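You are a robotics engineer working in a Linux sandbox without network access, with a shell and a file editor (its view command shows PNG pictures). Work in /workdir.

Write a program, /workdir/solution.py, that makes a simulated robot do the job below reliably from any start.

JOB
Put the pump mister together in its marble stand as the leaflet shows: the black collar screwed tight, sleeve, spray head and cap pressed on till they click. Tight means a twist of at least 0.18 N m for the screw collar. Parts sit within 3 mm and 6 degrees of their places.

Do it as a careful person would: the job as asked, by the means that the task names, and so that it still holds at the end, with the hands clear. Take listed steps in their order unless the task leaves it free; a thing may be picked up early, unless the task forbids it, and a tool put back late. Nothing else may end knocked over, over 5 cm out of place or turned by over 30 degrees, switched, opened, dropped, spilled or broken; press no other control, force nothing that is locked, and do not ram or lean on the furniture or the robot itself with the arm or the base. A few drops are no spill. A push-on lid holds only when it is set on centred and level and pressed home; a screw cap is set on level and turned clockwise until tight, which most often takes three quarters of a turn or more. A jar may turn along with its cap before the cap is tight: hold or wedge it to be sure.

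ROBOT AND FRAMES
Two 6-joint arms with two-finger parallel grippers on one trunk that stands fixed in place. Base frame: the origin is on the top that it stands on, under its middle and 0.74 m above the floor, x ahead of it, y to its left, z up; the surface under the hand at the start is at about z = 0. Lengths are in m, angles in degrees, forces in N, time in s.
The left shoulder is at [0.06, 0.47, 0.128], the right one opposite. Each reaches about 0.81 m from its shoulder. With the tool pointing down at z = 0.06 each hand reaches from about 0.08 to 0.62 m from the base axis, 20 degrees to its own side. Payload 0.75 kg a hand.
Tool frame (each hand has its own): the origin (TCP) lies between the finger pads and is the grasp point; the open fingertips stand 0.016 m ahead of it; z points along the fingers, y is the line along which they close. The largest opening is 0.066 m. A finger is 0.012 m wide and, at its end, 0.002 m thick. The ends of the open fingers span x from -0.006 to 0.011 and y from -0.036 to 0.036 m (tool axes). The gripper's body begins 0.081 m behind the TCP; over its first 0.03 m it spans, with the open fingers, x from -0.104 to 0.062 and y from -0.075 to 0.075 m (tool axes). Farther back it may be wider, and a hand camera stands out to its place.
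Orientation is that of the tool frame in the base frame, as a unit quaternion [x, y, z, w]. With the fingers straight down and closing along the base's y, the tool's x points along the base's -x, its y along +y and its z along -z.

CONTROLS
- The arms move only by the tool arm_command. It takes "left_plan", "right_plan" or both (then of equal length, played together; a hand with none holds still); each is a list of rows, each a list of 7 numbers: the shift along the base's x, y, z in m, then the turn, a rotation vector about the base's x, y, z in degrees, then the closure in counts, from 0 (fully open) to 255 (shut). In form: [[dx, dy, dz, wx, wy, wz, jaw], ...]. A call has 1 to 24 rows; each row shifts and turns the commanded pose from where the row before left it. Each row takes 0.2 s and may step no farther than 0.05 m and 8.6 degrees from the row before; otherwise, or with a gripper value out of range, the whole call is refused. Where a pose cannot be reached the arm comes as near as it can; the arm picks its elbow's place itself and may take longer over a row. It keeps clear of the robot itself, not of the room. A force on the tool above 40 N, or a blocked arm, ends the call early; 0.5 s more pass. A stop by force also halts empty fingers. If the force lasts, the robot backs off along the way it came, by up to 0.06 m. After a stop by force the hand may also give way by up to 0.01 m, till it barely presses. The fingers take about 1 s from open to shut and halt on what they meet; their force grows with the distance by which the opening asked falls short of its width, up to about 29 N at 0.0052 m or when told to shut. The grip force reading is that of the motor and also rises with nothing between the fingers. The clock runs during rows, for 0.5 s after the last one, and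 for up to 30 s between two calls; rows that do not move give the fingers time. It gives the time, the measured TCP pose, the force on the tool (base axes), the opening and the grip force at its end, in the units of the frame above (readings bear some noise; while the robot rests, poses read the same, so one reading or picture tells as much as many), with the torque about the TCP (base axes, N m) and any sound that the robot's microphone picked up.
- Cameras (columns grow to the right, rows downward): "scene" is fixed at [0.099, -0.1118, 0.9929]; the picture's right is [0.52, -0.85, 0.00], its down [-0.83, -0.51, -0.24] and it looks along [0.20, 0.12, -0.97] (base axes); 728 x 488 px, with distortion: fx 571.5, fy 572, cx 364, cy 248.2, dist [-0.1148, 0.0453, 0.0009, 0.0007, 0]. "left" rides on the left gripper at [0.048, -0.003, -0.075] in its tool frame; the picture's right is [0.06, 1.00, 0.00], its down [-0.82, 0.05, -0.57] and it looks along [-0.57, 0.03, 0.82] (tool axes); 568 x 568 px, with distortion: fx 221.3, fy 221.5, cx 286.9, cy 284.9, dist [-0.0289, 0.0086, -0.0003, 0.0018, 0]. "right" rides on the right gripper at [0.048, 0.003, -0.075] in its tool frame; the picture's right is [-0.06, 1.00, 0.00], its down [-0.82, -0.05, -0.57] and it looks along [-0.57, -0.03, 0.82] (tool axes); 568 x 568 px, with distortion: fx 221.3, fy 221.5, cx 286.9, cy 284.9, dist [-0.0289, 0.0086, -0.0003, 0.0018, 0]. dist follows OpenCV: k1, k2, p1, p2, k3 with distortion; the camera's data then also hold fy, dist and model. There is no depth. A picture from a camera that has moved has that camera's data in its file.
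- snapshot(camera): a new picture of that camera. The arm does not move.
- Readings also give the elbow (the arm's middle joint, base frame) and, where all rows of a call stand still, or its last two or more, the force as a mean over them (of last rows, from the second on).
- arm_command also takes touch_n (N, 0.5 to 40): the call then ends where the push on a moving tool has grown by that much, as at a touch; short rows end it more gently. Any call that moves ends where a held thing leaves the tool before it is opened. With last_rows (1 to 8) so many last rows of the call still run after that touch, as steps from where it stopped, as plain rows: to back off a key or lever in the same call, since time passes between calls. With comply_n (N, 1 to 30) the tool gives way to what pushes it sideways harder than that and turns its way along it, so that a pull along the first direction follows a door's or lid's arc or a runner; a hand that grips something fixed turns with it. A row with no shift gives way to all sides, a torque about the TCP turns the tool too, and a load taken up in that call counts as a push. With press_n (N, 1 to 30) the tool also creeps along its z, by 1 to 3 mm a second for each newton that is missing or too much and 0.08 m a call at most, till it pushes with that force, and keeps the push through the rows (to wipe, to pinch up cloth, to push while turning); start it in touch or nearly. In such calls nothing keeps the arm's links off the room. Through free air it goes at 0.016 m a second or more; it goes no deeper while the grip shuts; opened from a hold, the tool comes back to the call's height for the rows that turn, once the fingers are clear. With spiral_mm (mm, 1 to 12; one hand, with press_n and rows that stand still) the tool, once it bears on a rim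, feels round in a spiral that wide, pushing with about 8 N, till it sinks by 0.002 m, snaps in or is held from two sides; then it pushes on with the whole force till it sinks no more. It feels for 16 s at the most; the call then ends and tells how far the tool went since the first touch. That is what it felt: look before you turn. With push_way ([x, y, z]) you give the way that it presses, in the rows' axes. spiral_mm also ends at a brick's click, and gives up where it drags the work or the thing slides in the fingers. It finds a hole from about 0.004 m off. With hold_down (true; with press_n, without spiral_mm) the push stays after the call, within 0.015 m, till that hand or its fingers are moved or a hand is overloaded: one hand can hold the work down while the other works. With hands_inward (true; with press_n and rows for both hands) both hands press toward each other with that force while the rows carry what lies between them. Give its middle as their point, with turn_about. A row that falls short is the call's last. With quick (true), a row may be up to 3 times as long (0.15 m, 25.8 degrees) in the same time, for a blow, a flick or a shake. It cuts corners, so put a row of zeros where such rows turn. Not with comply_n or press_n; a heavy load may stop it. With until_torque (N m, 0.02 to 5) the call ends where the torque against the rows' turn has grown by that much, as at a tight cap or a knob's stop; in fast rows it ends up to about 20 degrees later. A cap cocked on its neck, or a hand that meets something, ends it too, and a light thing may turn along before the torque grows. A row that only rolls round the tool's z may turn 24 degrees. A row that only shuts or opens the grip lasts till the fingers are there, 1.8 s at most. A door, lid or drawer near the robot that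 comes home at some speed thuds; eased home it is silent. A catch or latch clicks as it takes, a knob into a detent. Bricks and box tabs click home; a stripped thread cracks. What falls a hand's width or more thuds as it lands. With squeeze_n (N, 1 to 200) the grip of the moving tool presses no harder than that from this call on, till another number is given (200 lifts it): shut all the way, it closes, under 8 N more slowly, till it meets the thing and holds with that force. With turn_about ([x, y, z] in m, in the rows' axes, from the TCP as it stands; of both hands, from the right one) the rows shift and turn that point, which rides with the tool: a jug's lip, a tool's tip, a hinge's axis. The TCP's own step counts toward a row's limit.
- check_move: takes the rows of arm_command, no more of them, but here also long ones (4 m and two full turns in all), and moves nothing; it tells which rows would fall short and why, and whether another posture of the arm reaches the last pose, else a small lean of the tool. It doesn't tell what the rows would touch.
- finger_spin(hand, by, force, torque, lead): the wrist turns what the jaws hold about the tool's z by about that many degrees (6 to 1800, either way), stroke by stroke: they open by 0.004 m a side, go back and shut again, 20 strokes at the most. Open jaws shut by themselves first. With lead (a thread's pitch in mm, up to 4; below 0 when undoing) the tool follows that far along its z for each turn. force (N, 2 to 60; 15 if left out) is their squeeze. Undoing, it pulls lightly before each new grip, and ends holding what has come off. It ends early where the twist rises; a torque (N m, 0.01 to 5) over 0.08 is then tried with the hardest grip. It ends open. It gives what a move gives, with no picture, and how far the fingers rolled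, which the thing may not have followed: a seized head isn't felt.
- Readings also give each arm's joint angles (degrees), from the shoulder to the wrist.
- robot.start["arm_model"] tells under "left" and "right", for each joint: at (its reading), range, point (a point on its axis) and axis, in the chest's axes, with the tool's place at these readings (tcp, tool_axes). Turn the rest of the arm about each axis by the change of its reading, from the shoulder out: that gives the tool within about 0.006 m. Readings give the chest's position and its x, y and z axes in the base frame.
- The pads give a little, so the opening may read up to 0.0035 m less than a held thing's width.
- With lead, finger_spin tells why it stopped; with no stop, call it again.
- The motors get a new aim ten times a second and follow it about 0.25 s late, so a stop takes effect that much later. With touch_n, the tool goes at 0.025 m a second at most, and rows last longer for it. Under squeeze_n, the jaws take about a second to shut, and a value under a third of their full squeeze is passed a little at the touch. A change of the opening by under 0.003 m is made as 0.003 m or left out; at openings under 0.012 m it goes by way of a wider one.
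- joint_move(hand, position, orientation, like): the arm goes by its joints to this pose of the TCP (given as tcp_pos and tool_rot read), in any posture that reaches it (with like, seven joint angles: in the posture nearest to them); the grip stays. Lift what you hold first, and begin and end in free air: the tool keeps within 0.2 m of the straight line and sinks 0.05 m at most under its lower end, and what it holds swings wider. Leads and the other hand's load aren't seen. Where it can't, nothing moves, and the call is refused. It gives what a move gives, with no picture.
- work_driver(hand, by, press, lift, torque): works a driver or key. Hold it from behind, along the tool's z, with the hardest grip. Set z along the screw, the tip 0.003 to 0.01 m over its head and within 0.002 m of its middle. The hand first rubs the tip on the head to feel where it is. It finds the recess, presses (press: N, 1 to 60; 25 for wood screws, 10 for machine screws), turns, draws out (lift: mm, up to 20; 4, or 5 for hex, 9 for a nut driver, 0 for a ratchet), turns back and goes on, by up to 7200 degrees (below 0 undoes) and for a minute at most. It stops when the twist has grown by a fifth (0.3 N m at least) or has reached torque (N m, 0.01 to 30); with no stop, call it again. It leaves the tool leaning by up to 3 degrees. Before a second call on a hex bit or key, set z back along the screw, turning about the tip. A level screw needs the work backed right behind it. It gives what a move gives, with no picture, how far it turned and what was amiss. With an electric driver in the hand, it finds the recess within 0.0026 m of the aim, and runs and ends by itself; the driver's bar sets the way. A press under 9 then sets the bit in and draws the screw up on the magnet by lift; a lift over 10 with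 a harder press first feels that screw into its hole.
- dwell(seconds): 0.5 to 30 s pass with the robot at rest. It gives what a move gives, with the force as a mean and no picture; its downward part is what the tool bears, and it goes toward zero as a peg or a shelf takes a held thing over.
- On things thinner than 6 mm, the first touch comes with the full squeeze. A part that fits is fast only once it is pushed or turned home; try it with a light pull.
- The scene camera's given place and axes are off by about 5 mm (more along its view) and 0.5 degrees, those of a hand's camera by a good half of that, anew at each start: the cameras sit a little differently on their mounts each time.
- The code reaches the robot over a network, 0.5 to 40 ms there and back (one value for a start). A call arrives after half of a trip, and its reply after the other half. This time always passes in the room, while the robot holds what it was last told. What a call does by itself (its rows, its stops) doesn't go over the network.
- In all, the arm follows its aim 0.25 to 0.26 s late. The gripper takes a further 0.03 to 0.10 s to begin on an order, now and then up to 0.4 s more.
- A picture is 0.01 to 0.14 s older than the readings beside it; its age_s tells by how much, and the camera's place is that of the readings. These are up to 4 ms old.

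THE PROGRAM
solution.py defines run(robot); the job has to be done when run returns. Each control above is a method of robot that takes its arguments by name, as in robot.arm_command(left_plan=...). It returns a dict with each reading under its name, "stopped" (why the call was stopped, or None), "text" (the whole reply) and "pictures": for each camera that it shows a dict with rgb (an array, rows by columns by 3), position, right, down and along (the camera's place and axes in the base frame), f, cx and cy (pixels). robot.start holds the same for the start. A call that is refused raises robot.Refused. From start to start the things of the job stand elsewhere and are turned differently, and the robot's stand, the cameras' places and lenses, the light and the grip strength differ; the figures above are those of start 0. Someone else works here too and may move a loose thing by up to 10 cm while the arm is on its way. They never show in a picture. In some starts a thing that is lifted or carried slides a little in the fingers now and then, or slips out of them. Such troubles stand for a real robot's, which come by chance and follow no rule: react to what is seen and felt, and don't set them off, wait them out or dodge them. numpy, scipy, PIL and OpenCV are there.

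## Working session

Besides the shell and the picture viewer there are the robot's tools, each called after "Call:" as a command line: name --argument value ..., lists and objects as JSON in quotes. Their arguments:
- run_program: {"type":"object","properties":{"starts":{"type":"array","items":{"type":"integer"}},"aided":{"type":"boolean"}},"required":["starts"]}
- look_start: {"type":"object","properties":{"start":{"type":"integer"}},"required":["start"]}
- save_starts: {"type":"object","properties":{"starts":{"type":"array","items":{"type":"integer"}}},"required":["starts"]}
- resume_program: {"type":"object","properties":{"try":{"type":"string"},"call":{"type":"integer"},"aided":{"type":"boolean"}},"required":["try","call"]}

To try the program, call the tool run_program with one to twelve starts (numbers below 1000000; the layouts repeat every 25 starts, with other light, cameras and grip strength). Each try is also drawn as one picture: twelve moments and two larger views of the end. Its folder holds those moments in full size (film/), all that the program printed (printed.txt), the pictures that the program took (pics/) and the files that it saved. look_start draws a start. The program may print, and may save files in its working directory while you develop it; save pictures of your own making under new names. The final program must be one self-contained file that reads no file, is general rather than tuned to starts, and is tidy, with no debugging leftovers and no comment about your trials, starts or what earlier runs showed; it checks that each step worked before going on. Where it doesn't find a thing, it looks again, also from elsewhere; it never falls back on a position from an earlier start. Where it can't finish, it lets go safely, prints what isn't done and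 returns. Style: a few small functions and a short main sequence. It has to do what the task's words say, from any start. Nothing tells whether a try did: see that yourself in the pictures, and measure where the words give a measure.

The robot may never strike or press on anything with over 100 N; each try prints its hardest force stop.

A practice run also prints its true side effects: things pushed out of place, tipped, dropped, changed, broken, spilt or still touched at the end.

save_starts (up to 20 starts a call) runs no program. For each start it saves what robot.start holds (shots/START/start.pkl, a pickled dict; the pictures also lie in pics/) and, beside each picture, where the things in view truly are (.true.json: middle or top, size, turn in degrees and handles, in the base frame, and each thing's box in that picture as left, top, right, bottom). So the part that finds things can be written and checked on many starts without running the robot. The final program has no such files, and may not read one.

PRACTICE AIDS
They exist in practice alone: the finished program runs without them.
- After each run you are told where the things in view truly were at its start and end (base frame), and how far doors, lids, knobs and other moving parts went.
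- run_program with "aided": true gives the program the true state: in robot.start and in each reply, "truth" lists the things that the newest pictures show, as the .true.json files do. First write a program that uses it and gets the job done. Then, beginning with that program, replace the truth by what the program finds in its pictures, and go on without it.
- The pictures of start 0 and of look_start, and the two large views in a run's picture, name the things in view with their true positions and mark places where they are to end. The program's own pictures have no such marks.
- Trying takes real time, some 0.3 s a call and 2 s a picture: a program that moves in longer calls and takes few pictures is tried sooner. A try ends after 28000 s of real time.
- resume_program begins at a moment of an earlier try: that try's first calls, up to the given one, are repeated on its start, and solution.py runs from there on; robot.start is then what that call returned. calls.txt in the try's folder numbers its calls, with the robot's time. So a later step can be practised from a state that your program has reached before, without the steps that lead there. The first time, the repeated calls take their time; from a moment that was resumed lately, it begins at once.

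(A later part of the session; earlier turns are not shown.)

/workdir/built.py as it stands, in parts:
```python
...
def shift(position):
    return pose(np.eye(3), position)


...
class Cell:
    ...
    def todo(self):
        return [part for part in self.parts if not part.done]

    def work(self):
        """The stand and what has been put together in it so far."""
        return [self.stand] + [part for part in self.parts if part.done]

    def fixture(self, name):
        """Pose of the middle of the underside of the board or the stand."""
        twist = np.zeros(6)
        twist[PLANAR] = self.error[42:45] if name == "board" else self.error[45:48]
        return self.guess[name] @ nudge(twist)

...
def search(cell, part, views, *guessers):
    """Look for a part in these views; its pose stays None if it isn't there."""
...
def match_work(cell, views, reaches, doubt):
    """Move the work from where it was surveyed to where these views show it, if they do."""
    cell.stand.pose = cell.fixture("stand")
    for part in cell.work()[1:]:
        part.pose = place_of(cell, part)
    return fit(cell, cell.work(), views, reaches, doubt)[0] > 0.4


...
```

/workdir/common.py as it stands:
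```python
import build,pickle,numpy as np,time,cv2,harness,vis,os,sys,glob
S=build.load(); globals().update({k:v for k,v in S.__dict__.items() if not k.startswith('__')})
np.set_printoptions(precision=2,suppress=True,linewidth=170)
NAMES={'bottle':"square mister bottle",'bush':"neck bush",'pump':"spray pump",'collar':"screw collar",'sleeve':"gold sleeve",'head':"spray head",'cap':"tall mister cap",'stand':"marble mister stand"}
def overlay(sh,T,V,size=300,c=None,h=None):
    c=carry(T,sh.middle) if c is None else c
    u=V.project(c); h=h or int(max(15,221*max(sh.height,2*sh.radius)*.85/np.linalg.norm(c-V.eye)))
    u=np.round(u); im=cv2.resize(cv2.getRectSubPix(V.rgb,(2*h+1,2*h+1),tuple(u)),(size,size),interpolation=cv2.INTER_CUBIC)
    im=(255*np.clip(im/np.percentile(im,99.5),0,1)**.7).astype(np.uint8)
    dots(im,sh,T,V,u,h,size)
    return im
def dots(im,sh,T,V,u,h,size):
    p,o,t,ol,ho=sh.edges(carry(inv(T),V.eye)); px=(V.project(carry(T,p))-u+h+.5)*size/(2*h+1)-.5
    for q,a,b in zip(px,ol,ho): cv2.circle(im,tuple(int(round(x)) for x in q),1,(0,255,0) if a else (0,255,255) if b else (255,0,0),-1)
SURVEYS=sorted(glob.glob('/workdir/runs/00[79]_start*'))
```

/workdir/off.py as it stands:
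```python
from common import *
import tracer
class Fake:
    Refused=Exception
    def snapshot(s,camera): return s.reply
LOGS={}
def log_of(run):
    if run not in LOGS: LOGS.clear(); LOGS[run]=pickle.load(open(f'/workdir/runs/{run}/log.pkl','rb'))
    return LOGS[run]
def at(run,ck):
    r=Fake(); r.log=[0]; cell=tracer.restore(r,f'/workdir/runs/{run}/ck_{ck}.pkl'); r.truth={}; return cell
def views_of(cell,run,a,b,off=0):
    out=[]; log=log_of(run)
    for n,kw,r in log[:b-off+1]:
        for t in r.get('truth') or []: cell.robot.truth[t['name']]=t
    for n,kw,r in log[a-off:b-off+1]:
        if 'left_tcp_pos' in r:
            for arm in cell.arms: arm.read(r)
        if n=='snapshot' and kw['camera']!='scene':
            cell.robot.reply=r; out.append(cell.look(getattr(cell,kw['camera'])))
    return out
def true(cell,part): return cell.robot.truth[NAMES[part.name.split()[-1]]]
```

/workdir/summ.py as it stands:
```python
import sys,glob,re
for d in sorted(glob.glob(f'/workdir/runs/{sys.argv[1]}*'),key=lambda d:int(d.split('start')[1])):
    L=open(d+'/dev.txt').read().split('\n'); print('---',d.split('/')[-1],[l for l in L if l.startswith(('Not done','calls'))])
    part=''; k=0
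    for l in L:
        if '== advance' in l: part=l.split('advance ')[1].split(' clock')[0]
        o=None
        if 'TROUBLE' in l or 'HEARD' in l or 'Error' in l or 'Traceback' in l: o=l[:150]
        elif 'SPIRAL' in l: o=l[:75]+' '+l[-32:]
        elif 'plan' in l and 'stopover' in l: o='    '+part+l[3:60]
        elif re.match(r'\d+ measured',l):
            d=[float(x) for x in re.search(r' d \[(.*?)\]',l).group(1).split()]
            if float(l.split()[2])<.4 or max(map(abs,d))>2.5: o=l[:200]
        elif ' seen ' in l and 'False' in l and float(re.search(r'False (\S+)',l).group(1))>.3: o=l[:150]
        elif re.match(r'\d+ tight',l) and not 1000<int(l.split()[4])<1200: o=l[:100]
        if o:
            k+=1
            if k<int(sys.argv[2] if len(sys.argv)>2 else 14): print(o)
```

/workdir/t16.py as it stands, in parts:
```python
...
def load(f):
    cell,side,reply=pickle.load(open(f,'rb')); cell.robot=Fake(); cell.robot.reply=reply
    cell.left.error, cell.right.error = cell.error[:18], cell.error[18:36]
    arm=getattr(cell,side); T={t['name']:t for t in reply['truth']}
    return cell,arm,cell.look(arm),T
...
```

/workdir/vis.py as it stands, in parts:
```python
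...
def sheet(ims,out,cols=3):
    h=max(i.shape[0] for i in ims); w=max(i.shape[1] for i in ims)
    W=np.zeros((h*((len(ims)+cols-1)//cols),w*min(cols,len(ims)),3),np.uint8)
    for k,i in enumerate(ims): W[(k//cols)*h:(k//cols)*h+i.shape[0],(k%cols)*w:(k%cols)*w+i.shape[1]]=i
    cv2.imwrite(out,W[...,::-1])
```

Call:
run_program --starts '[29,36,69,58,53,48,66,34,32,39,45,46]' --aided true

```text
start 29: the program ran to its end; ended at 565 s after 358 calls; force stops 0; side effects: none; picture: runs/036_start29/film.png
truly, at the start (base frame, m): square mister bottle middle [0.312, 0.243, 0.022], turned -146.0 degrees; neck bush middle [0.434, -0.03, 0.02], turned 100.0 degrees; spray pump middle [0.425, 0.065, 0.07], turned 90.0 degrees; screw collar middle [0.282, 0.087, 0.027], turned 49.0 degrees; gold sleeve middle [0.377, 0.041, 0.03], turned 178.0 degrees; spray head middle [0.299, -0.323, 0.008], turned 105.0 degrees; tall mister cap middle [0.38, -0.16, 0.041], turned 71.0 degrees; marble mister stand middle [0.34, -0.06, 0.03], turned -90.0 degrees; mister work board middle [0.35, -0.06, 0.049], turned -90.0 degrees; mister leaflet middle [0.61, -0.06, 0.133], turned -90.0 degrees
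truly, at the end (base frame, m): square mister bottle middle [0.34, -0.06, 0.069], turned 90.0 degrees; neck bush middle [0.339, -0.06, 0.111], turned 33.0 degrees; screw collar middle [0.34, -0.06, 0.114], turned 20.0 degrees; gold sleeve middle [0.34, -0.06, 0.115], turned -175.0 degrees; spray head middle [0.339, -0.06, 0.142], turned 129.0 degrees; tall mister cap middle [0.34, -0.06, 0.13], turned 69.0 degrees; black sock tray middle [0.285, -0.525, 0.018], turned -90.0 degrees; marble mister stand middle [0.34, -0.06, 0.03], turned -90.0 degrees; mister work board middle [0.35, -0.06, 0.049], turned -90.0 degrees

start 36: the program ran to its end; ended at 680 s after 424 calls; force stops 0; side effects: none; picture: runs/036_start36/film.png
truly, at the start (base frame, m): square mister bottle middle [0.234, 0.156, 0.056], turned 123.0 degrees; neck bush middle [0.479, -0.155, 0.02], turned -178.0 degrees; spray pump middle [0.425, 0.065, 0.07], turned 90.0 degrees; screw collar middle [0.33, -0.334, 0.014], turned 178.0 degrees; gold sleeve middle [0.455, -0.08, 0.03], turned 34.0 degrees; spray head middle [0.164, -0.057, 0.008], turned 155.0 degrees; tall mister cap middle [0.39, -0.202, 0.041], turned -10.0 degrees; marble mister stand middle [0.34, -0.06, 0.03], turned -90.0 degrees; mister work board middle [0.35, -0.06, 0.049], turned -90.0 degrees; mister leaflet middle [0.608, -0.069, 0.133], turned -90.0 degrees; black sock tray middle [0.285, -0.525, 0.018], turned -90.0 degrees
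truly, at the end (base frame, m): square mister bottle middle [0.34, -0.06, 0.069], turned 90.0 degrees; spray pump middle [0.34, -0.061, 0.091], turned 80.0 degrees; gold sleeve middle [0.34, -0.06, 0.115], turned 43.0 degrees; spray head middle [0.34, -0.061, 0.142], turned 146.0 degrees; tall mister cap middle [0.34, -0.06, 0.13], turned 3.0 degrees; black sock tray middle [0.285, -0.525, 0.018], turned -90.0 degrees; marble mister stand middle [0.34, -0.06, 0.03], turned -90.0 degrees; mister work board middle [0.35, -0.06, 0.049], turned -90.0 degrees

start 69: the program ran to its end; ended at 536 s after 348 calls; force stops 0; side effects: none; picture: runs/036_start69/film.png
truly, at the start (base frame, m): square mister bottle middle [0.337, 0.208, 0.048], turned -41.0 degrees; neck bush middle [0.465, 0.061, 0.02], turned -117.0 degrees; spray pump middle [0.425, 0.065, 0.07], turned 90.0 degrees; screw collar middle [0.366, -0.349, 0.015], turned -15.0 degrees; gold sleeve middle [0.349, -0.191, 0.03], turned -8.0 degrees; spray head middle [0.197, -0.248, 0.008], turned -142.0 degrees; tall mister cap middle [0.36, 0.055, 0.041], turned -162.0 degrees; marble mister stand middle [0.34, -0.06, 0.03], turned -90.0 degrees; mister work board middle [0.35, -0.06, 0.049], turned -90.0 degrees; mister leaflet middle [0.609, -0.045, 0.133], turned -90.0 degrees; black sock tray middle [0.285, -0.525, 0.018], turned -90.0 degrees
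truly, at the end (base frame, m): square mister bottle middle [0.34, -0.06, 0.069], turned 180.0 degrees; neck bush middle [0.34, -0.06, 0.111], turned -60.0 degrees; spray pump middle [0.341, -0.06, 0.091], turned 73.0 degrees; gold sleeve middle [0.34, -0.06, 0.115], turned 8.0 degrees; spray head middle [0.341, -0.06, 0.142], turned -82.0 degrees; tall mister cap middle [0.34, -0.06, 0.13], turned -155.0 degrees; black sock tray middle [0.285, -0.525, 0.018], turned -90.0 degrees; marble mister stand middle [0.34, -0.06, 0.03], turned -90.0 degrees; mister work board middle [0.35, -0.06, 0.049], turned -90.0 degrees

start 58: the program ran to its end; ended at 544 s after 351 calls; force stops 0; side effects: none; picture: runs/036_start58/film.png
truly, at the start (base frame, m): square mister bottle middle [0.303, 0.25, 0.022], turned 98.0 degrees; neck bush middle [0.48, -0.071, 0.02], turned -171.0 degrees; spray pump middle [0.425, 0.065, 0.07], turned 90.0 degrees; screw collar middle [0.248, -0.245, 0.027], turned 16.0 degrees; gold sleeve middle [0.434, -0.023, 0.03], turned 85.0 degrees; spray head middle [0.305, 0.059, 0.02], turned -24.0 degrees; tall mister cap middle [0.38, -0.235, 0.041], turned -96.0 degrees; marble mister stand middle [0.34, -0.06, 0.03], turned -90.0 degrees; mister work board middle [0.35, -0.06, 0.049], turned -90.0 degrees; mister leaflet middle [0.615, -0.073, 0.133], turned -90.0 degrees; black sock tray middle [0.285, -0.525, 0.018], turned -90.0 degrees
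truly, at the end (base frame, m): square mister bottle middle [0.34, -0.06, 0.069], turned 180.0 degrees; neck bush middle [0.34, -0.06, 0.111], turned -155.0 degrees; spray pump middle [0.34, -0.06, 0.091], turned 73.0 degrees; screw collar middle [0.34, -0.06, 0.114], turned 17.0 degrees; gold sleeve middle [0.34, -0.06, 0.115], turned -157.0 degrees; tall mister cap middle [0.34, -0.06, 0.13], turned -73.0 degrees; black sock tray middle [0.285, -0.525, 0.018], turned -90.0 degrees; marble mister stand middle [0.34, -0.06, 0.03], turned -90.0 degrees; mister work board middle [0.35, -0.06, 0.049], turned -90.0 degrees

start 53: the program ran to its end; ended at 709 s after 447 calls; force stops 0; side effects: none; picture: runs/036_start53/film.png
truly, at the start (base frame, m): square mister bottle middle [0.15, 0.066, 0.022], turned 24.0 degrees; neck bush middle [0.466, 0.049, 0.02], turned -65.0 degrees; spray pump middle [0.425, 0.065, 0.07], turned 90.0 degrees; screw collar middle [0.165, -0.227, 0.015], turned -85.0 degrees; gold sleeve middle [0.359, -0.162, 0.03], turned -6.0 degrees; spray head middle [0.269, -0.218, 0.02], turned -54.0 degrees; tall mister cap middle [0.445, -0.18, 0.041], turned -155.0 degrees; marble mister stand middle [0.34, -0.06, 0.03], turned -90.0 degrees; mister work board middle [0.35, -0.06, 0.049], turned -90.0 degrees; mister leaflet middle [0.61, -0.06, 0.133], turned -90.0 degrees
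truly, at the end (base frame, m): square mister bottle middle [0.34, -0.06, 0.069], turned -90.0 degrees; spray pump middle [0.341, -0.061, 0.091], turned 76.0 degrees; screw collar middle [0.34, -0.06, 0.114], turned -71.0 degrees; gold sleeve middle [0.34, -0.06, 0.115], turned 6.0 degrees; spray head middle [0.341, -0.061, 0.142], turned -45.0 degrees; tall mister cap middle [0.34, -0.06, 0.13], turned -135.0 degrees; black sock tray middle [0.285, -0.525, 0.018], turned -90.0 degrees; marble mister stand middle [0.34, -0.06, 0.03], turned -90.0 degrees; mister work board middle [0.35, -0.06, 0.049], turned -90.0 degrees

start 48: the program ran to its end; ended at 647 s after 395 calls; force stops 0; side effects: none; picture: runs/036_start48/film.png
truly, at the start (base frame, m): square mister bottle middle [0.198, 0.219, 0.022], turned -154.0 degrees; neck bush middle [0.387, 0.15, 0.02], turned -150.0 degrees; spray pump middle [0.425, 0.065, 0.07], turned 90.0 degrees; screw collar middle [0.328, -0.333, 0.015], turned 9.0 degrees; gold sleeve middle [0.468, -0.269, 0.03], turned -78.0 degrees; spray head middle [0.414, -0.342, 0.008], turned 30.0 degrees; tall mister cap middle [0.481, 0.055, 0.041], turned 90.0 degrees; marble mister stand middle [0.34, -0.06, 0.03], turned -90.0 degrees; mister work board middle [0.35, -0.06, 0.049], turned -90.0 degrees; mister leaflet middle [0.615, -0.072, 0.133], turned -90.0 degrees
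truly, at the end (base frame, m): square mister bottle middle [0.341, -0.06, 0.069], turned 0.0 degrees; gold sleeve middle [0.341, -0.06, 0.115], turned -56.0 degrees; tall mister cap middle [0.341, -0.06, 0.13], turned 52.0 degrees; black sock tray middle [0.285, -0.525, 0.018], turned -90.0 degrees; marble mister stand middle [0.34, -0.06, 0.03], turned -90.0 degrees; mister work board middle [0.35, -0.06, 0.049], turned -90.0 degrees

start 66: the program ran to its end; ended at 614 s after 396 calls; force stops 0; side effects: none; picture: runs/036_start66/film.png
truly, at the start (base frame, m): square mister bottle middle [0.297, 0.199, 0.044], turned -100.0 degrees; neck bush middle [0.37, 0.049, 0.02], turned -42.0 degrees; spray pump middle [0.425, 0.065, 0.07], turned 90.0 degrees; screw collar middle [0.232, -0.25, 0.027], turned 17.0 degrees; gold sleeve middle [0.393, -0.232, 0.03], turned 33.0 degrees; spray head middle [0.239, -0.348, 0.007], turned -173.0 degrees; tall mister cap middle [0.326, -0.163, 0.041], turned -19.0 degrees; marble mister stand middle [0.34, -0.06, 0.03], turned -90.0 degrees; mister work board middle [0.35, -0.06, 0.049], turned -90.0 degrees; mister leaflet middle [0.613, -0.09, 0.133], turned -90.0 degrees; black sock tray middle [0.285, -0.525, 0.018], turned -90.0 degrees
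truly, at the end (base frame, m): square mister bottle middle [0.34, -0.06, 0.069], turned 180.0 degrees; neck bush middle [0.34, -0.06, 0.111], turned -85.0 degrees; spray pump middle [0.34, -0.06, 0.091], turned 74.0 degrees; gold sleeve middle [0.34, -0.06, 0.115], turned 46.0 degrees; spray head middle [0.34, -0.06, 0.142], turned 172.0 degrees; tall mister cap middle [0.34, -0.06, 0.13], turned -2.0 degrees; black sock tray middle [0.285, -0.525, 0.018], turned -90.0 degrees; marble mister stand middle [0.34, -0.06, 0.03], turned -90.0 degrees; mister work board middle [0.35, -0.06, 0.049], turned -90.0 degrees

start 34: the program ran to its end; ended at 832 s after 529 calls; force stops 0; side effects: none; picture: runs/036_start34/film.png
truly, at the start (base frame, m): square mister bottle middle [0.22, 0.093, 0.056], turned 86.0 degrees; neck bush middle [0.482, 0.037, 0.02], turned -141.0 degrees; spray pump middle [0.425, 0.065, 0.07], turned 90.0 degrees; screw collar middle [0.168, -0.081, 0.015], turned 80.0 degrees; gold sleeve middle [0.385, -0.183, 0.03], turned 134.0 degrees; spray head middle [0.236, -0.195, 0.02], turned -118.0 degrees; tall mister cap middle [0.46, -0.138, 0.041], turned 152.0 degrees; marble mister stand middle [0.34, -0.06, 0.03], turned -90.0 degrees; mister work board middle [0.35, -0.06, 0.049], turned -90.0 degrees; mister leaflet middle [0.614, -0.051, 0.133], turned -90.0 degrees
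truly, at the end (base frame, m): square mister bottle middle [0.34, -0.06, 0.069], turned 90.0 degrees; screw collar middle [0.34, -0.06, 0.114], turned -133.0 degrees; gold sleeve middle [0.34, -0.06, 0.115], turned 150.0 degrees; tall mister cap middle [0.34, -0.06, 0.13], turned 171.0 degrees; black sock tray middle [0.285, -0.525, 0.018], turned -90.0 degrees; marble mister stand middle [0.34, -0.06, 0.03], turned -90.0 degrees; mister work board middle [0.35, -0.06, 0.049], turned -90.0 degrees

start 32: the program ran to its end; ended at 609 s after 385 calls; force stops 0; side effects: none; picture: runs/036_start32/film.png
truly, at the start (base frame, m): square mister bottle middle [0.124, 0.032, 0.022], turned -137.0 degrees; neck bush middle [0.367, 0.157, 0.02], turned -103.0 degrees; spray pump middle [0.425, 0.065, 0.07], turned 90.0 degrees; screw collar middle [0.169, -0.268, 0.014], turned 92.0 degrees; gold sleeve middle [0.447, -0.046, 0.03], turned -60.0 degrees; spray head middle [0.384, -0.337, 0.008], turned 43.0 degrees; tall mister cap middle [0.471, -0.121, 0.041], turned -83.0 degrees; marble mister stand middle [0.34, -0.06, 0.03], turned -90.0 degrees; mister work board middle [0.35, -0.06, 0.049], turned -90.0 degrees; mister leaflet middle [0.61, -0.06, 0.133], turned -90.0 degrees; black sock tray middle [0.285, -0.525, 0.018], turned -90.0 degrees
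truly, at the end (base frame, m): square mister bottle middle [0.34, -0.06, 0.069], turned 90.0 degrees; neck bush middle [0.34, -0.06, 0.111], turned -120.0 degrees; spray pump middle [0.339, -0.06, 0.091], turned 77.0 degrees; screw collar middle [0.34, -0.06, 0.114], turned 65.0 degrees; gold sleeve middle [0.34, -0.06, 0.115], turned 45.0 degrees; tall mister cap middle [0.34, -0.06, 0.13], turned -67.0 degrees; black sock tray middle [0.285, -0.525, 0.018], turned -90.0 degrees; marble mister stand middle [0.34, -0.06, 0.03], turned -90.0 degrees; mister work board middle [0.35, -0.06, 0.049], turned -90.0 degrees

start 39: the program ran to its end; ended at 527 s after 343 calls; force stops 0; side effects: none; picture: runs/036_start39/film.png
truly, at the start (base frame, m): square mister bottle middle [0.323, 0.208, 0.048], turned 129.0 degrees; neck bush middle [0.467, 0.126, 0.02], turned 30.0 degrees; spray pump middle [0.425, 0.065, 0.07], turned 90.0 degrees; screw collar middle [0.243, 0.003, 0.027], turned 117.0 degrees; gold sleeve middle [0.368, -0.166, 0.03], turned 179.0 degrees; spray head middle [0.312, 0.062, 0.02], turned 60.0 degrees; tall mister cap middle [0.453, -0.047, 0.041], turned -138.0 degrees; marble mister stand middle [0.34, -0.06, 0.03], turned -90.0 degrees; mister work board middle [0.35, -0.06, 0.049], turned -90.0 degrees; mister leaflet middle [0.614, -0.045, 0.133], turned -91.0 degrees
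truly, at the end (base frame, m): square mister bottle middle [0.34, -0.061, 0.069], turned -90.0 degrees; neck bush middle [0.34, -0.061, 0.111], turned 30.0 degrees; spray pump middle [0.34, -0.061, 0.091], turned 77.0 degrees; gold sleeve middle [0.34, -0.061, 0.115], turned 169.0 degrees; tall mister cap middle [0.34, -0.061, 0.13], turned -130.0 degrees; black sock tray middle [0.285, -0.525, 0.018], turned -90.0 degrees; marble mister stand middle [0.34, -0.06, 0.03], turned -90.0 degrees; mister work board middle [0.35, -0.06, 0.049], turned -90.0 degrees

start 45: the program ran to its end; ended at 608 s after 390 calls; force stops 0; side effects: none; picture: runs/036_start45/film.png
truly, at the start (base frame, m): square mister bottle middle [0.284, 0.237, 0.022], turned 6.0 degrees; neck bush middle [0.447, 0.107, 0.02], turned -144.0 degrees; spray pump middle [0.425, 0.065, 0.07], turned 90.0 degrees; screw collar middle [0.26, -0.342, 0.015], turned -54.0 degrees; gold sleeve middle [0.423, -0.219, 0.03], turned 157.0 degrees; spray head middle [0.215, -0.125, 0.02], turned -94.0 degrees; tall mister cap middle [0.342, -0.228, 0.041], turned -135.0 degrees; marble mister stand middle [0.34, -0.06, 0.03], turned -90.0 degrees; mister work board middle [0.35, -0.06, 0.049], turned -90.0 degrees; mister leaflet middle [0.61, -0.06, 0.133], turned -90.0 degrees; black sock tray middle [0.285, -0.525, 0.018], turned -90.0 degrees
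truly, at the end (base frame, m): square mister bottle middle [0.34, -0.06, 0.069], turned -90.0 degrees; spray pump middle [0.34, -0.06, 0.091], turned 74.0 degrees; screw collar middle [0.34, -0.06, 0.114], turned -39.0 degrees; gold sleeve middle [0.34, -0.06, 0.115], turned 177.0 degrees; tall mister cap middle [0.34, -0.06, 0.13], turned -118.0 degrees; black sock tray middle [0.285, -0.525, 0.018], turned -90.0 degrees; marble mister stand middle [0.34, -0.06, 0.03], turned -90.0 degrees; mister work board middle [0.35, -0.06, 0.049], turned -90.0 degrees

start 46: the program ran to its end; ended at 530 s after 332 calls; force stops 0; side effects: none; picture: runs/036_start46/film.png
truly, at the start (base frame, m): square mister bottle middle [0.385, 0.249, 0.022], turned -162.0 degrees; neck bush middle [0.475, 0.097, 0.02], turned -124.0 degrees; spray pump middle [0.425, 0.065, 0.07], turned 90.0 degrees; screw collar middle [0.22, -0.174, 0.027], turned -88.0 degrees; gold sleeve middle [0.363, -0.247, 0.03], turned -152.0 degrees; spray head middle [0.415, -0.299, 0.008], turned -47.0 degrees; tall mister cap middle [0.342, 0.122, 0.041], turned -54.0 degrees; marble mister stand middle [0.34, -0.06, 0.03], turned -90.0 degrees; mister work board middle [0.35, -0.06, 0.049], turned -90.0 degrees; mister leaflet middle [0.611, -0.058, 0.133], turned -90.0 degrees; black sock tray middle [0.285, -0.525, 0.018], turned -90.0 degrees
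truly, at the end (base frame, m): square mister bottle middle [0.341, -0.06, 0.069], turned 90.0 degrees; gold sleeve middle [0.341, -0.06, 0.115], turned -140.0 degrees; tall mister cap middle [0.341, -0.06, 0.13], turned -79.0 degrees; black sock tray middle [0.285, -0.525, 0.018], turned -90.0 degrees; marble mister stand middle [0.34, -0.06, 0.03], turned -90.0 degrees; mister work board middle [0.35, -0.06, 0.049], turned -90.0 degrees
```

```bash
cd /workdir; cp -r src old/src_036; python3 summ.py 036 20; cat runs/036_start29/printed.txt | head; cat runs/036_start29/dev.txt | head -70
```

```text
--- 036_start29 ['Not done: nothing', 'calls 359 real 808']
53 measured 0.65 anchor 0.42 [0.65] [-1.05  1.24 -0.02] d [-3.   -1.2   2.73] [-0.    0.12 -0.05] bottle off [-2.14  0.2  32.69] lean [ 0.24 -0.34] F 0.9 gap 42.8 | T [338, -58, 102] foot 58 tilt 0
    collar plan left pitch 0 stopover [236.97  42.43  12.  ] up 1
--- 036_start32 ['Not done: nothing', 'calls 386 real 801']
    bottle plan left pitch -105 stopover [258.61  85.58  33.9 ] up 
    collar plan right pitch 53 stopover [ 332.69 -200.95   12.  ] u
--- 036_start34 ['Not done: nothing', 'calls 530 real 1030']
41 TROUBLE the bottle is no longer where it was | last fit 0.09 choose 0.85
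112 TROUBLE the stand is no longer where it was | last fit 0.38 choose 0.16
    collar plan right pitch -90 stopover [241.67  51.61  26.3 ] up 
    collar plan left pitch -37 stopover [231.07  41.01  12.  ] up 1
331 measured 0.79 anchor 0.61 [0.79] [0.7  0.28 0.14] d [-0.48 -2.53  0.81] [-0.17  0.09  0.02] collar off [-106.24   97.25  -73.9 ] lean [0.09 0.04] F 2.0 gap 27.6 | T [234, 38, 41] foot 26 tilt 0
--- 036_start36 ['Not done: nothing', 'calls 425 real 876']
50 measured 0.76 anchor 0.66 [0.5  0.76] [-0.22  0.33  0.11] d [-1.21 -2.84 -8.7 ] [-3.14  0.24  0.47] bottle off [-0.32 -2.61 19.88] lean [0.33 2.7 ] F 0.2 gap 42.9 | T [340, -59, 89] foot 44 tilt 4
110 measured 0.43 anchor 0.71 [0.43 0.43 0.39] [-0.06 -0.8   0.27] d [ 0.49 -2.69  0.11] [-1.06 -0.74 -0.1 ] pump off [ 0.75 -1.71 86.58] lean [-0.59  0.94] F 3.9 gap 4.7 | T [340, -61, 177] foot 125 
    collar plan right pitch 53 stopover [232.42  39.55  12.  ] up 1
    spray head plan left pitch -135 stopover [226.8   33.93  19.2 ] up 
    spray head plan left pitch 53 stopover [232.42  39.55  12.  ] up 1
--- 036_start39 ['Not done: nothing', 'calls 344 real 720']
61 SPIRAL 3 bottle off [ 0.26 -0.55  0.48] lean [-1.3  1.5] F 1.4 gap 42.9  omm [[-0.001, -0.0001, -0.0199]]
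112 measured 0.47 anchor 0.71 [0.46 0.47 0.44] [ 0.88 -1.67  0.11] d [ 1.68 -3.52 -0.27] [-1.75 -0.8   0.02] pump off [ 2.39 -2.14 87.42] lean [-0.84  1.09] F 4.3 gap 4.7 | T [342, -61, 179] foot 127 
--- 036_start45 ['Not done: nothing', 'calls 391 real 789']
119 measured 0.51 anchor 0.71 [0.51 0.51 0.49] [ 0.13 -0.54  0.17] d [ 2.39 -2.6  -0.05] [-1.45 -1.05 -0.17] pump off [ 2.97 -1.26 85.49] lean [-0.96  1.27] F 4.0 gap 4.4 | T [341, -60, 177] foot 125 
266 seen sleeve False 0.68 anchor 0.48 [ 1.57 -0.35  3.71] | T [341, -60, 115] foot 97 tilt 0
266 TROUBLE the sleeve is not seen on its seat | last fit 0.67 choose 0.68
--- 036_start46 ['Not done: nothing', 'calls 333 real 758']
--- 036_start48 ['Not done: nothing', 'calls 396 real 908']
    bottle plan left pitch -90 stopover [260.11  86.52  33.9 ] up 0
54 measured 0.77 anchor 0.00 [0.77] None d [-1.58 -1.14  2.7 ] [ 0.16 -0.16  0.08] bottle off [-78.35 146.34  48.25] lean [-40.55 -40.48] F 3.3 gap 43.0 | T [231, 54, 72] foot 49 tilt 90
87 SPIRAL 3 bottle off [ 1.05 -4.69 -0.17] lean [-0.24  6.04] F 2.0 gap 43. omm [[-0.0008, 0.0011, -0.0217]]
145 measured 0.33 anchor 0.69 [0.33 0.28 0.01] [ 1.46 -1.9   0.16] d [ 1.07 -2.8   0.4 ] [-1.38 -0.43  0.17] pump off [-0.36 -1.85 89.56] lean [-0.51  0.94] F 3.5 gap 4.6 | T [340, -61, 180] foot 127 
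    collar plan right pitch -45 stopover [233.07  39.6   12.  ] up 
194 measured 0.64 anchor 0.56 [0.64 0.58] [ 1.64 -1.51  0.42] d [-0.47  3.38  0.48] [ 0.53  1.11 -0.08] collar off [-106.5   104.73  -77.13] lean [1.23 0.29] F 2.0 gap 28.3 | T [234, 41, 38] foot 23 t
--- 036_start53 ['Not done: nothing', 'calls 448 real 920']
    bottle plan right pitch -90 stopover [262.78  86.03  33.9 ] up 
148 measured 0.50 anchor 0.71 [0.5  0.42 0.49] [ 0.49 -0.09  0.19] d [ 1.48 -3.6   0.36] [-1.81 -1.17 -0.27] pump off [ 1.94 -4.78 89.65] lean [-0.91  2.08] F 0.2 gap 4.6 | T [341, -62, 181] foot 129 
    collar plan right pitch 53 stopover [ 376.49 -260.61   12.  ] u
275 TROUBLE the stand is no longer where it was | last fit 0.40 choose 0.71
--- 036_start58 ['Not done: nothing', 'calls 352 real 779']
--- 036_start66 ['Not done: nothing', 'calls 397 real 807']
110 measured 0.50 anchor 0.72 [0.5  0.46 0.5 ] [ 0.6  -0.52  0.17] d [ 1.32 -2.63  0.2 ] [-1.23 -0.63 -0.04] pump off [ 1.6  -2.57 86.15] lean [-0.39  0.76] F 5.5 gap 4.8 | T [341, -61, 177] foot 125 
149 TROUBLE the collar is no longer where it was | last fit 0.00 choose 0.75
285 SPIRAL 3 sleeve off [-0.02  1.72  2.6 ] lean [-0.88 -0.87] F 5.3 gap 33  com [[0.0001, 0.0009, -0.0269]]
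    spray head plan right pitch 53 stopover [ 379.52 -261.2    12.  ] u
--- 036_start69 ['Not done: nothing', 'calls 349 real 716']
36 seen bottle False 0.19 anchor 0.00 [-1.13  0.2   7.01] | T [312, 243, 22] foot 0 tilt 90
36 found, tour 1 stand [342.49 -56.7 ] 0.5
     bottle [315. 242.  22.] 90 | T [312, 243, 22] foot 0 tilt 90
     neck bush [436. -26.  22.] 0 | T [434, -30, 20] foot 12 tilt 0
     pump [427.  69.  92.] 0 | T [425, 65, 70] foot 18 tilt 0
     collar [284.  90.  27.] 0 | T [282, 87, 27] foot 12 tilt 0
     sleeve [379.  45.  29.] 0 | T [377, 41, 30] foot 12 tilt 0
     spray head [ 304. -320.    8.] 0 | T [299, -323, 8] foot 0 tilt 0
     cap [ 384. -157.   40.] 0 | T [380, -160, 41] foot 12 tilt 0
36 == advance bottle clock 28.6
    plan left pitch -60 goal
48 grasp share 0.62 moved [0.41 1.03 0.03] hold err [1.29 0.   0.71] gap 42.8 grip 33.1
53 measured 0.65 anchor 0.42 [0.65] [-1.05  1.24 -0.02] d [-3.   -1.2   2.73] [-0.    0.12 -0.05] bottle off [-2.14  0.2  32.69] lean [ 0.24 -0.34] F 0.9 gap 42.8 | T [338, -58, 102] foot 58 tilt 0
66 lowered bottle off [ 0.31 -0.71 -0.45] lean [-0.63 -0.32] F 8.8 gap 42.8 steps 13 free max 3.0
70 seen bottle True 0.78 anchor 0.71 [ 0.29 -0.12  1.42] | T [340, -60, 69] foot 25 tilt 0
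70 == advance neck bush clock 68.2
    plan right pitch 20 goal
83 grasp share 0.88 moved [0.75 1.01 0.01] hold err [0.61 0.   0.25] gap 21.1 grip 32.5
92 measured 0.82 anchor 0.62 [0.82] [ 0.31  0.3  -0.06] d [ 1.1  -0.29  1.19] [-0.5   0.27  0.03] neck bush off [-0.57  0.27 19.12] lean [0.31 0.42] F 3.9 gap 21.1 | T [340, -59, 130] foot 121 tilt 1
98 lowered neck bush off [0.61 0.88 1.74] lean [-0.18 -0.18] F 8.5 gap 21.1 steps 6 free max 3.8
102 seen neck bush True 0.87 anchor 0.63 [0.13 0.   0.31] | T [340, -60, 111] foot 103 tilt 0
102 == advance pump clock 178.8
    plan left pitch 30 goal
112 grasp share 0.83 moved [0.03 0.62 0.01] hold err [-0.04 -0.    1.25] gap 4.7 grip 32.7
119 measured 0.58 anchor 0.74 [0.58 0.56 0.58] [ 1.54 -0.4   0.22] d [ 0.2  -0.45  0.08] [-0.58 -0.24  0.08] pump off [-0.62  0.14 87.57] lean [-0.3   0.39] F 3.1 gap 4.7 | T [339, -59, 179] foot 127 tilt 0
146 lowered pump off [ 1.11 -3.12  0.14] lean [-0.58  1.06] F 11.9 gap 4.7 steps 27 free max 3.8
150 seen pump True 0.82 anchor 0.59 [-0.14  0.64  0.45] | T [341, -60, 91] foot 39 tilt 0
150 == advance collar clock 182.6
    plan left pitch 0 stopover [236.97  42.43  12.  ] up 1
161 grasp share 0.85 moved [-0.67  1.18  0.01] hold err [-0.98 -0.   -1.17] gap 27.6 grip 33.2
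167 measured 0.70 anchor 0.59 [0.7] [1.26 0.22 0.22] d [ 0.62 -0.91  1.3 ] [-0.41 -0.06  0.  ] collar off [-106.02   98.18  -73.88] lean [-0.08  0.5 ] F 2.9 gap 27.6 | T [236, 38, 40] foot 25 tilt 1
175 set down [237.09  41.98  27.  ]
175 == advance collar clock 244.4
    plan right pitch 0 goal
184 grasp share 0.84 moved [ 0.61 -1.8   0.01] hold err [-0.84 -0.    0.55] gap 28.2 grip 33.0
193 measured 0.72 anchor 0.69 [0.72] [ 0.42 -0.42  0.27] d [1.1  0.04 0.64] [-0.75  0.46 -0.  ] collar off [ 1.56  0.58 51.89] lean [0.37 0.54] F 3.8 gap 28.2 | T [342, -59, 166] foot 151 tilt 0
208 lowered collar off [0.42 1.22 7.41] lean [-0.33 -0.6 ] F 8.2 gap 28.2 steps 15 free max 3.6
234 tight 0.38 turned 1090 collar off [-3.78 -0.84  2.03] lean [-1.07 -1.08] F -0.9 gap 27.6
238 seen collar True 0.70 anchor 0.54 [ 0.21  0.48 -0.58] | T [340, -60, 114] foot 100 tilt 0
238 == advance sleeve clock 406.0
    plan right pitch 10 goal
248 grasp share 0.75 moved [ 0.42 -0.12  0.06] hold err [-0.99  0.   -0.3 ] gap 33.2 grip 33.1
255 measured 0.80 anchor 0.73 [0.8] [ 0.02 -0.41  0.07] d [ 0.83 -0.93  0.8 ] [ 0.21 -0.16  0.03] sleeve off [ 0.48  1.04 56.5 ] lean [-0.21 -0.3 ] F 2.0 gap 33.2 | T [340, -59, 171] foot 153 tilt 0
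273 lowered sleeve off [0.49 0.72 1.56] lean [-0.24 -0.19] F 8.6 gap 33.2 steps 18 free max 4.4
282 pressed sleeve off [ 1.27  0.96 -1.37] lean [-0.69 -0.8 ] F 27.1 gap 33.2 CLICK
286 seen sleeve True 0.71 anchor 0.56 [ 0.14 -0.23  1.01] | T [341, -59, 115] foot 97 tilt 0
286 == advance spray head clock 465.8
    plan right pitch 0 goal
297 grasp share 0.71 moved [0.41 0.59 0.  ] hold err [-0.34  0.   -0.14] gap 13.6 grip 33.6
303 measured 0.83 anchor 0.63 [0.83] [ 0.68 -0.25  0.22] d [ 0.96 -0.49  0.24] [ 0.25 -0.14  0.01] spray head off [ 1.11 -0.19 18.17] lean [ 0.03 -0.04] F 3.2 gap 13.6 | T [342, -59, 159] foot 151 tilt 1
309 lowered spray head off [-0.64  0.3   1.64] lean [-0.39 -0.66] F 14.6 gap 13.6 CLICK steps 6 free max 8.5
309 pressed spray head off [-0.64  0.3   1.64] lean [-0.39 -0.66] F 14.6 gap 13.6 CLICK
313 seen spray head True 0.77 anchor 0.64 [-0.42 -0.25 -0.31] | T [339, -61, 142] foot 134 tilt 0
313 == advance cap clock 505.1
    plan right pitch 0 goal
324 grasp share 0.95 moved [ 0.25  0.58 -0.01] hold err [-0.37  0.    1.04] gap 38.4 grip 32.8
331 measured 0.88 anchor 0.65 [0.88] [-0.08 -1.16 -0.03] d [ 1.62  0.51 -0.28] [ 0.18 -0.03 -0.01] cap off [ 1.57  0.38 57.13] lean [ 0.12 -0.09] F 4.9 gap 38.4 | T [341, -60, 187] foot 158 tilt 0
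352 lowered cap off [0.59 0.84 0.36] lean [-0.33 -0.38] F 11.5 gap 38.4 CLICK steps 21 free max 4.4
352 pressed cap off [0.59 0.84 0.36] lean [-0.33 -0.38] F 11.5 gap 38.4 CLICK
356 seen cap True 0.96 anchor 0.70 [-0.11 -0.02 -0.47] | T [340, -60, 130] foot 101 tilt 0
Not done: nothing
calls 359 real 808
```

```bash
cd /workdir; grep -h "tight" runs/03[36]*/dev.txt | cut -c1-40 | awk '{print $3,$5}' | tr '\n' ';'; echo; python3 - <<'E'
import pickle,numpy as np
for run,a,b in (('036_start29',207,236),):
    log=pickle.load(open(f'/workdir/runs/{run}/log.pkl','rb'))
    for i in range(a,b):
        n,kw,r=log[i]
        if n!='arm_command': continue
        rows=np.array(kw['right_plan']); print(i,len(rows),'roll %.0f'%rows[:,5].sum(),'jaw',rows[-1,6],{k:v for k,v in kw.items() if 'plan' not in k},'q6',r['right_joint angles'][6],'T',r['right_ft_torque'],'F',r['right_ft_force'],'z',r['right_tcp_pos'][2],r['stopped'] and r['stopped'][:60],r.get('heard'))
E
grep -n -B3 -A3 "stand is no longer" runs/036_start34/dev.txt runs/036_start53/dev.txt | cut -c1-220
```

```text
0.36 1093;0.41 1086;0.45 1085;0.35 1086;0.36 1085;0.42 1086;0.41 1082;0.35 1088;0.4 1091;0.41 1087;0.44 1083;0.4 1094;0.38 1090;0.43 1089;0.39 1084;0.31 1087;0.32 1088;0.4 1090;0.38 1096;0.43 1092;0.46 1089;0.46 1083;0.31 1087;0.38 1086;
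207 2 roll 0 jaw 255.0 {} q6 0.0 T [-0.12, 0.17, -0.01] F [3.2, 3.7, 2.5] z 0.1334 None None
208 2 roll -0 jaw 255.0 {} q6 0.0 T [-0.23, 0.2, 0.01] F [3.7, 5.3, 8.2] z 0.1326 None None
209 20 roll -160 jaw 255.0 {'until_torque': 0.15} q6 159.7 T [0.01, -0.11, 0.08] F [-0.9, -2.5, 2.3] z 0.1323 None None
210 3 roll 0 jaw 98.0 {} q6 160.0 T [0.15, -0.13, 0.04] F [-3.1, -5.0, -0.7] z 0.1319 None None
211 24 roll 197 jaw 98.0 {} q6 -36.5 T [-0.1, 0.07, -0.01] F [0.2, 0.0, 2.0] z 0.1296 None None
212 15 roll 123 jaw 98.0 {} q6 -159.6 T [0.16, -0.01, -0.02] F [-3.8, -4.3, -1.7] z 0.1286 None None
213 3 roll 0 jaw 255.0 {} q6 -159.7 T [0.13, -0.17, 0.03] F [-4.0, -5.9, 0.1] z 0.1286 None None
214 21 roll -170 jaw 255.0 {'until_torque': 0.15} q6 9.7 T [0.15, -0.07, 0.08] F [-1.4, -0.2, 0.2] z 0.1285 None None
215 18 roll -150 jaw 255.0 {'until_torque': 0.15} q6 159.9 T [0.18, -0.12, 0.04] F [-3.4, -5.0, 0.0] z 0.1286 None None
216 3 roll 0 jaw 98.0 {} q6 160.3 T [0.04, 0.02, 0.01] F [-1.9, -2.1, -1.3] z 0.1286 None None
217 24 roll 197 jaw 98.0 {} q6 -36.3 T [0.13, -0.03, -0.01] F [-1.3, -0.3, 0.4] z 0.1284 None None
218 15 roll 123 jaw 98.0 {} q6 -159.7 T [0.16, -0.04, -0.01] F [-2.1, -1.0, -0.6] z 0.1282 None None
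219 3 roll 0 jaw 255.0 {} q6 -159.7 T [0.06, 0.03, 0.03] F [0.6, 0.4, 0.2] z 0.1281 None None
220 21 roll -170 jaw 255.0 {'until_torque': 0.15} q6 9.5 T [-0.01, -0.09, 0.03] F [0.0, -0.3, -0.1] z 0.1284 None None
221 18 roll -150 jaw 255.0 {'until_torque': 0.15} q6 160.1 T [0.3, -0.17, 0.07] F [-3.0, -5.9, 1.0] z 0.1281 None None
222 3 roll 0 jaw 98.0 {} q6 160.5 T [0.21, -0.03, 0.04] F [-3.4, -4.9, -1.7] z 0.1283 None None
223 24 roll 197 jaw 98.0 {} q6 -36.6 T [0.17, -0.11, -0.02] F [-0.8, -0.7, -1.4] z 0.128 None None
224 15 roll 123 jaw 98.0 {} q6 -159.7 T [0.19, -0.06, 0.0] F [-4.6, -6.5, -1.9] z 0.1281 None None
225 3 roll 0 jaw 255.0 {} q6 -160.2 T [0.09, -0.19, 0.03] F [-3.6, -5.8, 0.0] z 0.1282 None None
226 21 roll -170 jaw 255.0 {'until_torque': 0.15} q6 9.5 T [0.23, -0.12, 0.05] F [-1.1, -1.0, -0.2] z 0.1277 None None
227 18 roll -150 jaw 255.0 {'until_torque': 0.15} q6 127.2 T [0.07, 0.11, -0.29] F [-0.7, -1.6, 0.0] z 0.128 stopped in row 16 (right hand): the torque grew by the amoun None
228 1 roll -7 jaw 255.0 {} q6 130.1 T [-0.11, 0.14, 0.29] F [2.3, 1.2, 0.9] z 0.1279 None None
229 3 roll 0 jaw 98.0 {} q6 132.0 T [-0.12, 0.12, 0.01] F [3.0, 4.2, 2.1] z 0.1279 None None
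230 24 roll 200 jaw 98.0 {} q6 -67.7 T [-0.17, 0.09, 0.0] F [-0.5, -0.7, 0.5] z 0.1281 None None
231 11 roll 92 jaw 98.0 {} q6 -159.5 T [0.15, -0.07, -0.03] F [0.5, -0.8, -1.2] z 0.1273 None None
232 3 roll 0 jaw 255.0 {} q6 -159.7 T [-0.21, 0.14, -0.03] F [2.7, 5.4, 2.1] z 0.1273 None None
233 21 roll -170 jaw 255.0 {'until_torque': 0.15} q6 -155.8 T [0.21, -0.08, -0.17] F [-2.3, -3.3, 0.0] z 0.1274 stopped in row 3 (right hand): the torque grew by the amount None
234 1 roll -7 jaw 255.0 {} q6 -153.1 T [0.01, -0.06, 0.38] F [-0.7, -3.0, -0.9] z 0.1274 None None
235 5 roll 0 jaw 255.0 {'touch_n': 1} q6 -152.9 T [0.34, -0.15, 0.03] F [-2.2, -4.4, -0.4] z 0.1274 stopped in row 2 (right hand): the force on the tool changed None
runs/036_start34/dev.txt-23-93 == advance bottle clock 122.0
runs/036_start34/dev.txt-24-    plan left pitch -10 goal
runs/036_start34/dev.txt-25-103 grasp share 0.64 moved [-0.05 -0.15  0.05] hold err [-0.72  0.    0.19] gap 43.0 grip 31.3
runs/036_start34/dev.txt:26:112 TROUBLE the stand is no longer where it was | last fit 0.38 choose 0.16
runs/036_start34/dev.txt:27:Looking again, because the stand is no longer where it was.
runs/036_start34/dev.txt-28-127 set down [230.76  61.64  50.06]
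runs/036_start34/dev.txt-29-176 seen bottle False 0.15 anchor 0.00 [ 0.82 -0.43  0.39] | T [234, 61, 56] foot 12 tilt 0
runs/036_start34/dev.txt-30-176 found, tour 3 stand [336.06 -59.15] -0.1
--
runs/036_start53/dev.txt-41-227 measured 0.71 anchor 0.59 [0.71] [ 0.19 -0.45  0.2 ] d [ 0.31 -0.46 -0.12] [-0.07 -0.03 -0.01] collar off [ 0.96 -0.19 50.9 ] lean [-0.03  0.  ] F 2.8 gap 28.1 | T [342, -60, 165] foot 150
runs/036_start53/dev.txt-42-245 lowered collar off [-0.19  1.01  7.3 ] lean [-0.18 -0.2 ] F 13.3 gap 28.1 steps 18 free max 4.2
runs/036_start53/dev.txt-43-271 tight 0.46 turned 1089 collar off [-4.09 -0.03 -1.59] lean [0.22 1.18] F -1.7 gap 27.7
runs/036_start53/dev.txt:44:275 TROUBLE the stand is no longer where it was | last fit 0.40 choose 0.71
runs/036_start53/dev.txt:45:Looking again, because the stand is no longer where it was.
runs/036_start53/dev.txt-46-327 seen collar True 0.69 anchor 0.59 [-0.1   0.19 -0.32] | T [340, -60, 114] foot 100 tilt 0
runs/036_start53/dev.txt-47-327 found, tour 2 stand [340.67 -60.85] -0.5
runs/036_start53/dev.txt-48-     sleeve [ 360. -163.   29.] 0 | T [359, -162, 30] foot 12 tilt 0
```

```bash
cd /workdir; cat > t46.py <<'E'
from off import *
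import re
ims=[]
def ckb(run,n): return max(c for c in (int(re.search(r'ck_(\d+)',f).group(1)) for f in glob.glob(f'runs/{run}/ck_*.pkl')) if c<n)
for run,n,extra in (('036_start34',112,0),('036_start53',275,0),('036_start45',266,0),('036_start29',53,0)):
    ck=ckb(run,n); cell=at(run,ck); v=views_of(cell,run,n-1,n)[-1]; p=cell.todo()[0]
    t=true(cell,p); P=shift(np.array(t['centre']))@shift(-Z*p.shape.height/2); p.pose=P
    r=S.match_work(cell,[v],(8,6,4,3,2),SHIFTED); print(run,tracer.LAST if 0 else '',fit(cell,cell.work(),[v],(2,),SHIFTED), (cell.stand.pose-cell.fixture('stand'))[:3,3]/MM)
    im=np.clip(v.rgb*1.3,0,255).astype(np.uint8).copy()
    for t in cell.work(): dots(im,t.shape,t.pose,v,np.array([284,284]),284,569)
    ims.append(im)
vis.sheet(ims,'tmp.png',2)
E
python3 t46.py
```

```text
036_start34  (np.float64(0.5060082099880289), np.float64(1.7102873495810087)) [-1.38  0.29 -0.13]
036_start53  (np.float64(0.5539948710696112), np.float64(17.665826858792883)) [ 1.22 -0.1   0.25]
036_start45  (np.float64(0.4980521965260418), np.float64(1.0725613093583775)) [-0.59 -0.09 -0.04]
036_start29  (np.float64(0.5266251931696742), np.float64(2.2455054087508763)) [-1.37  0.93 -0.14]
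```

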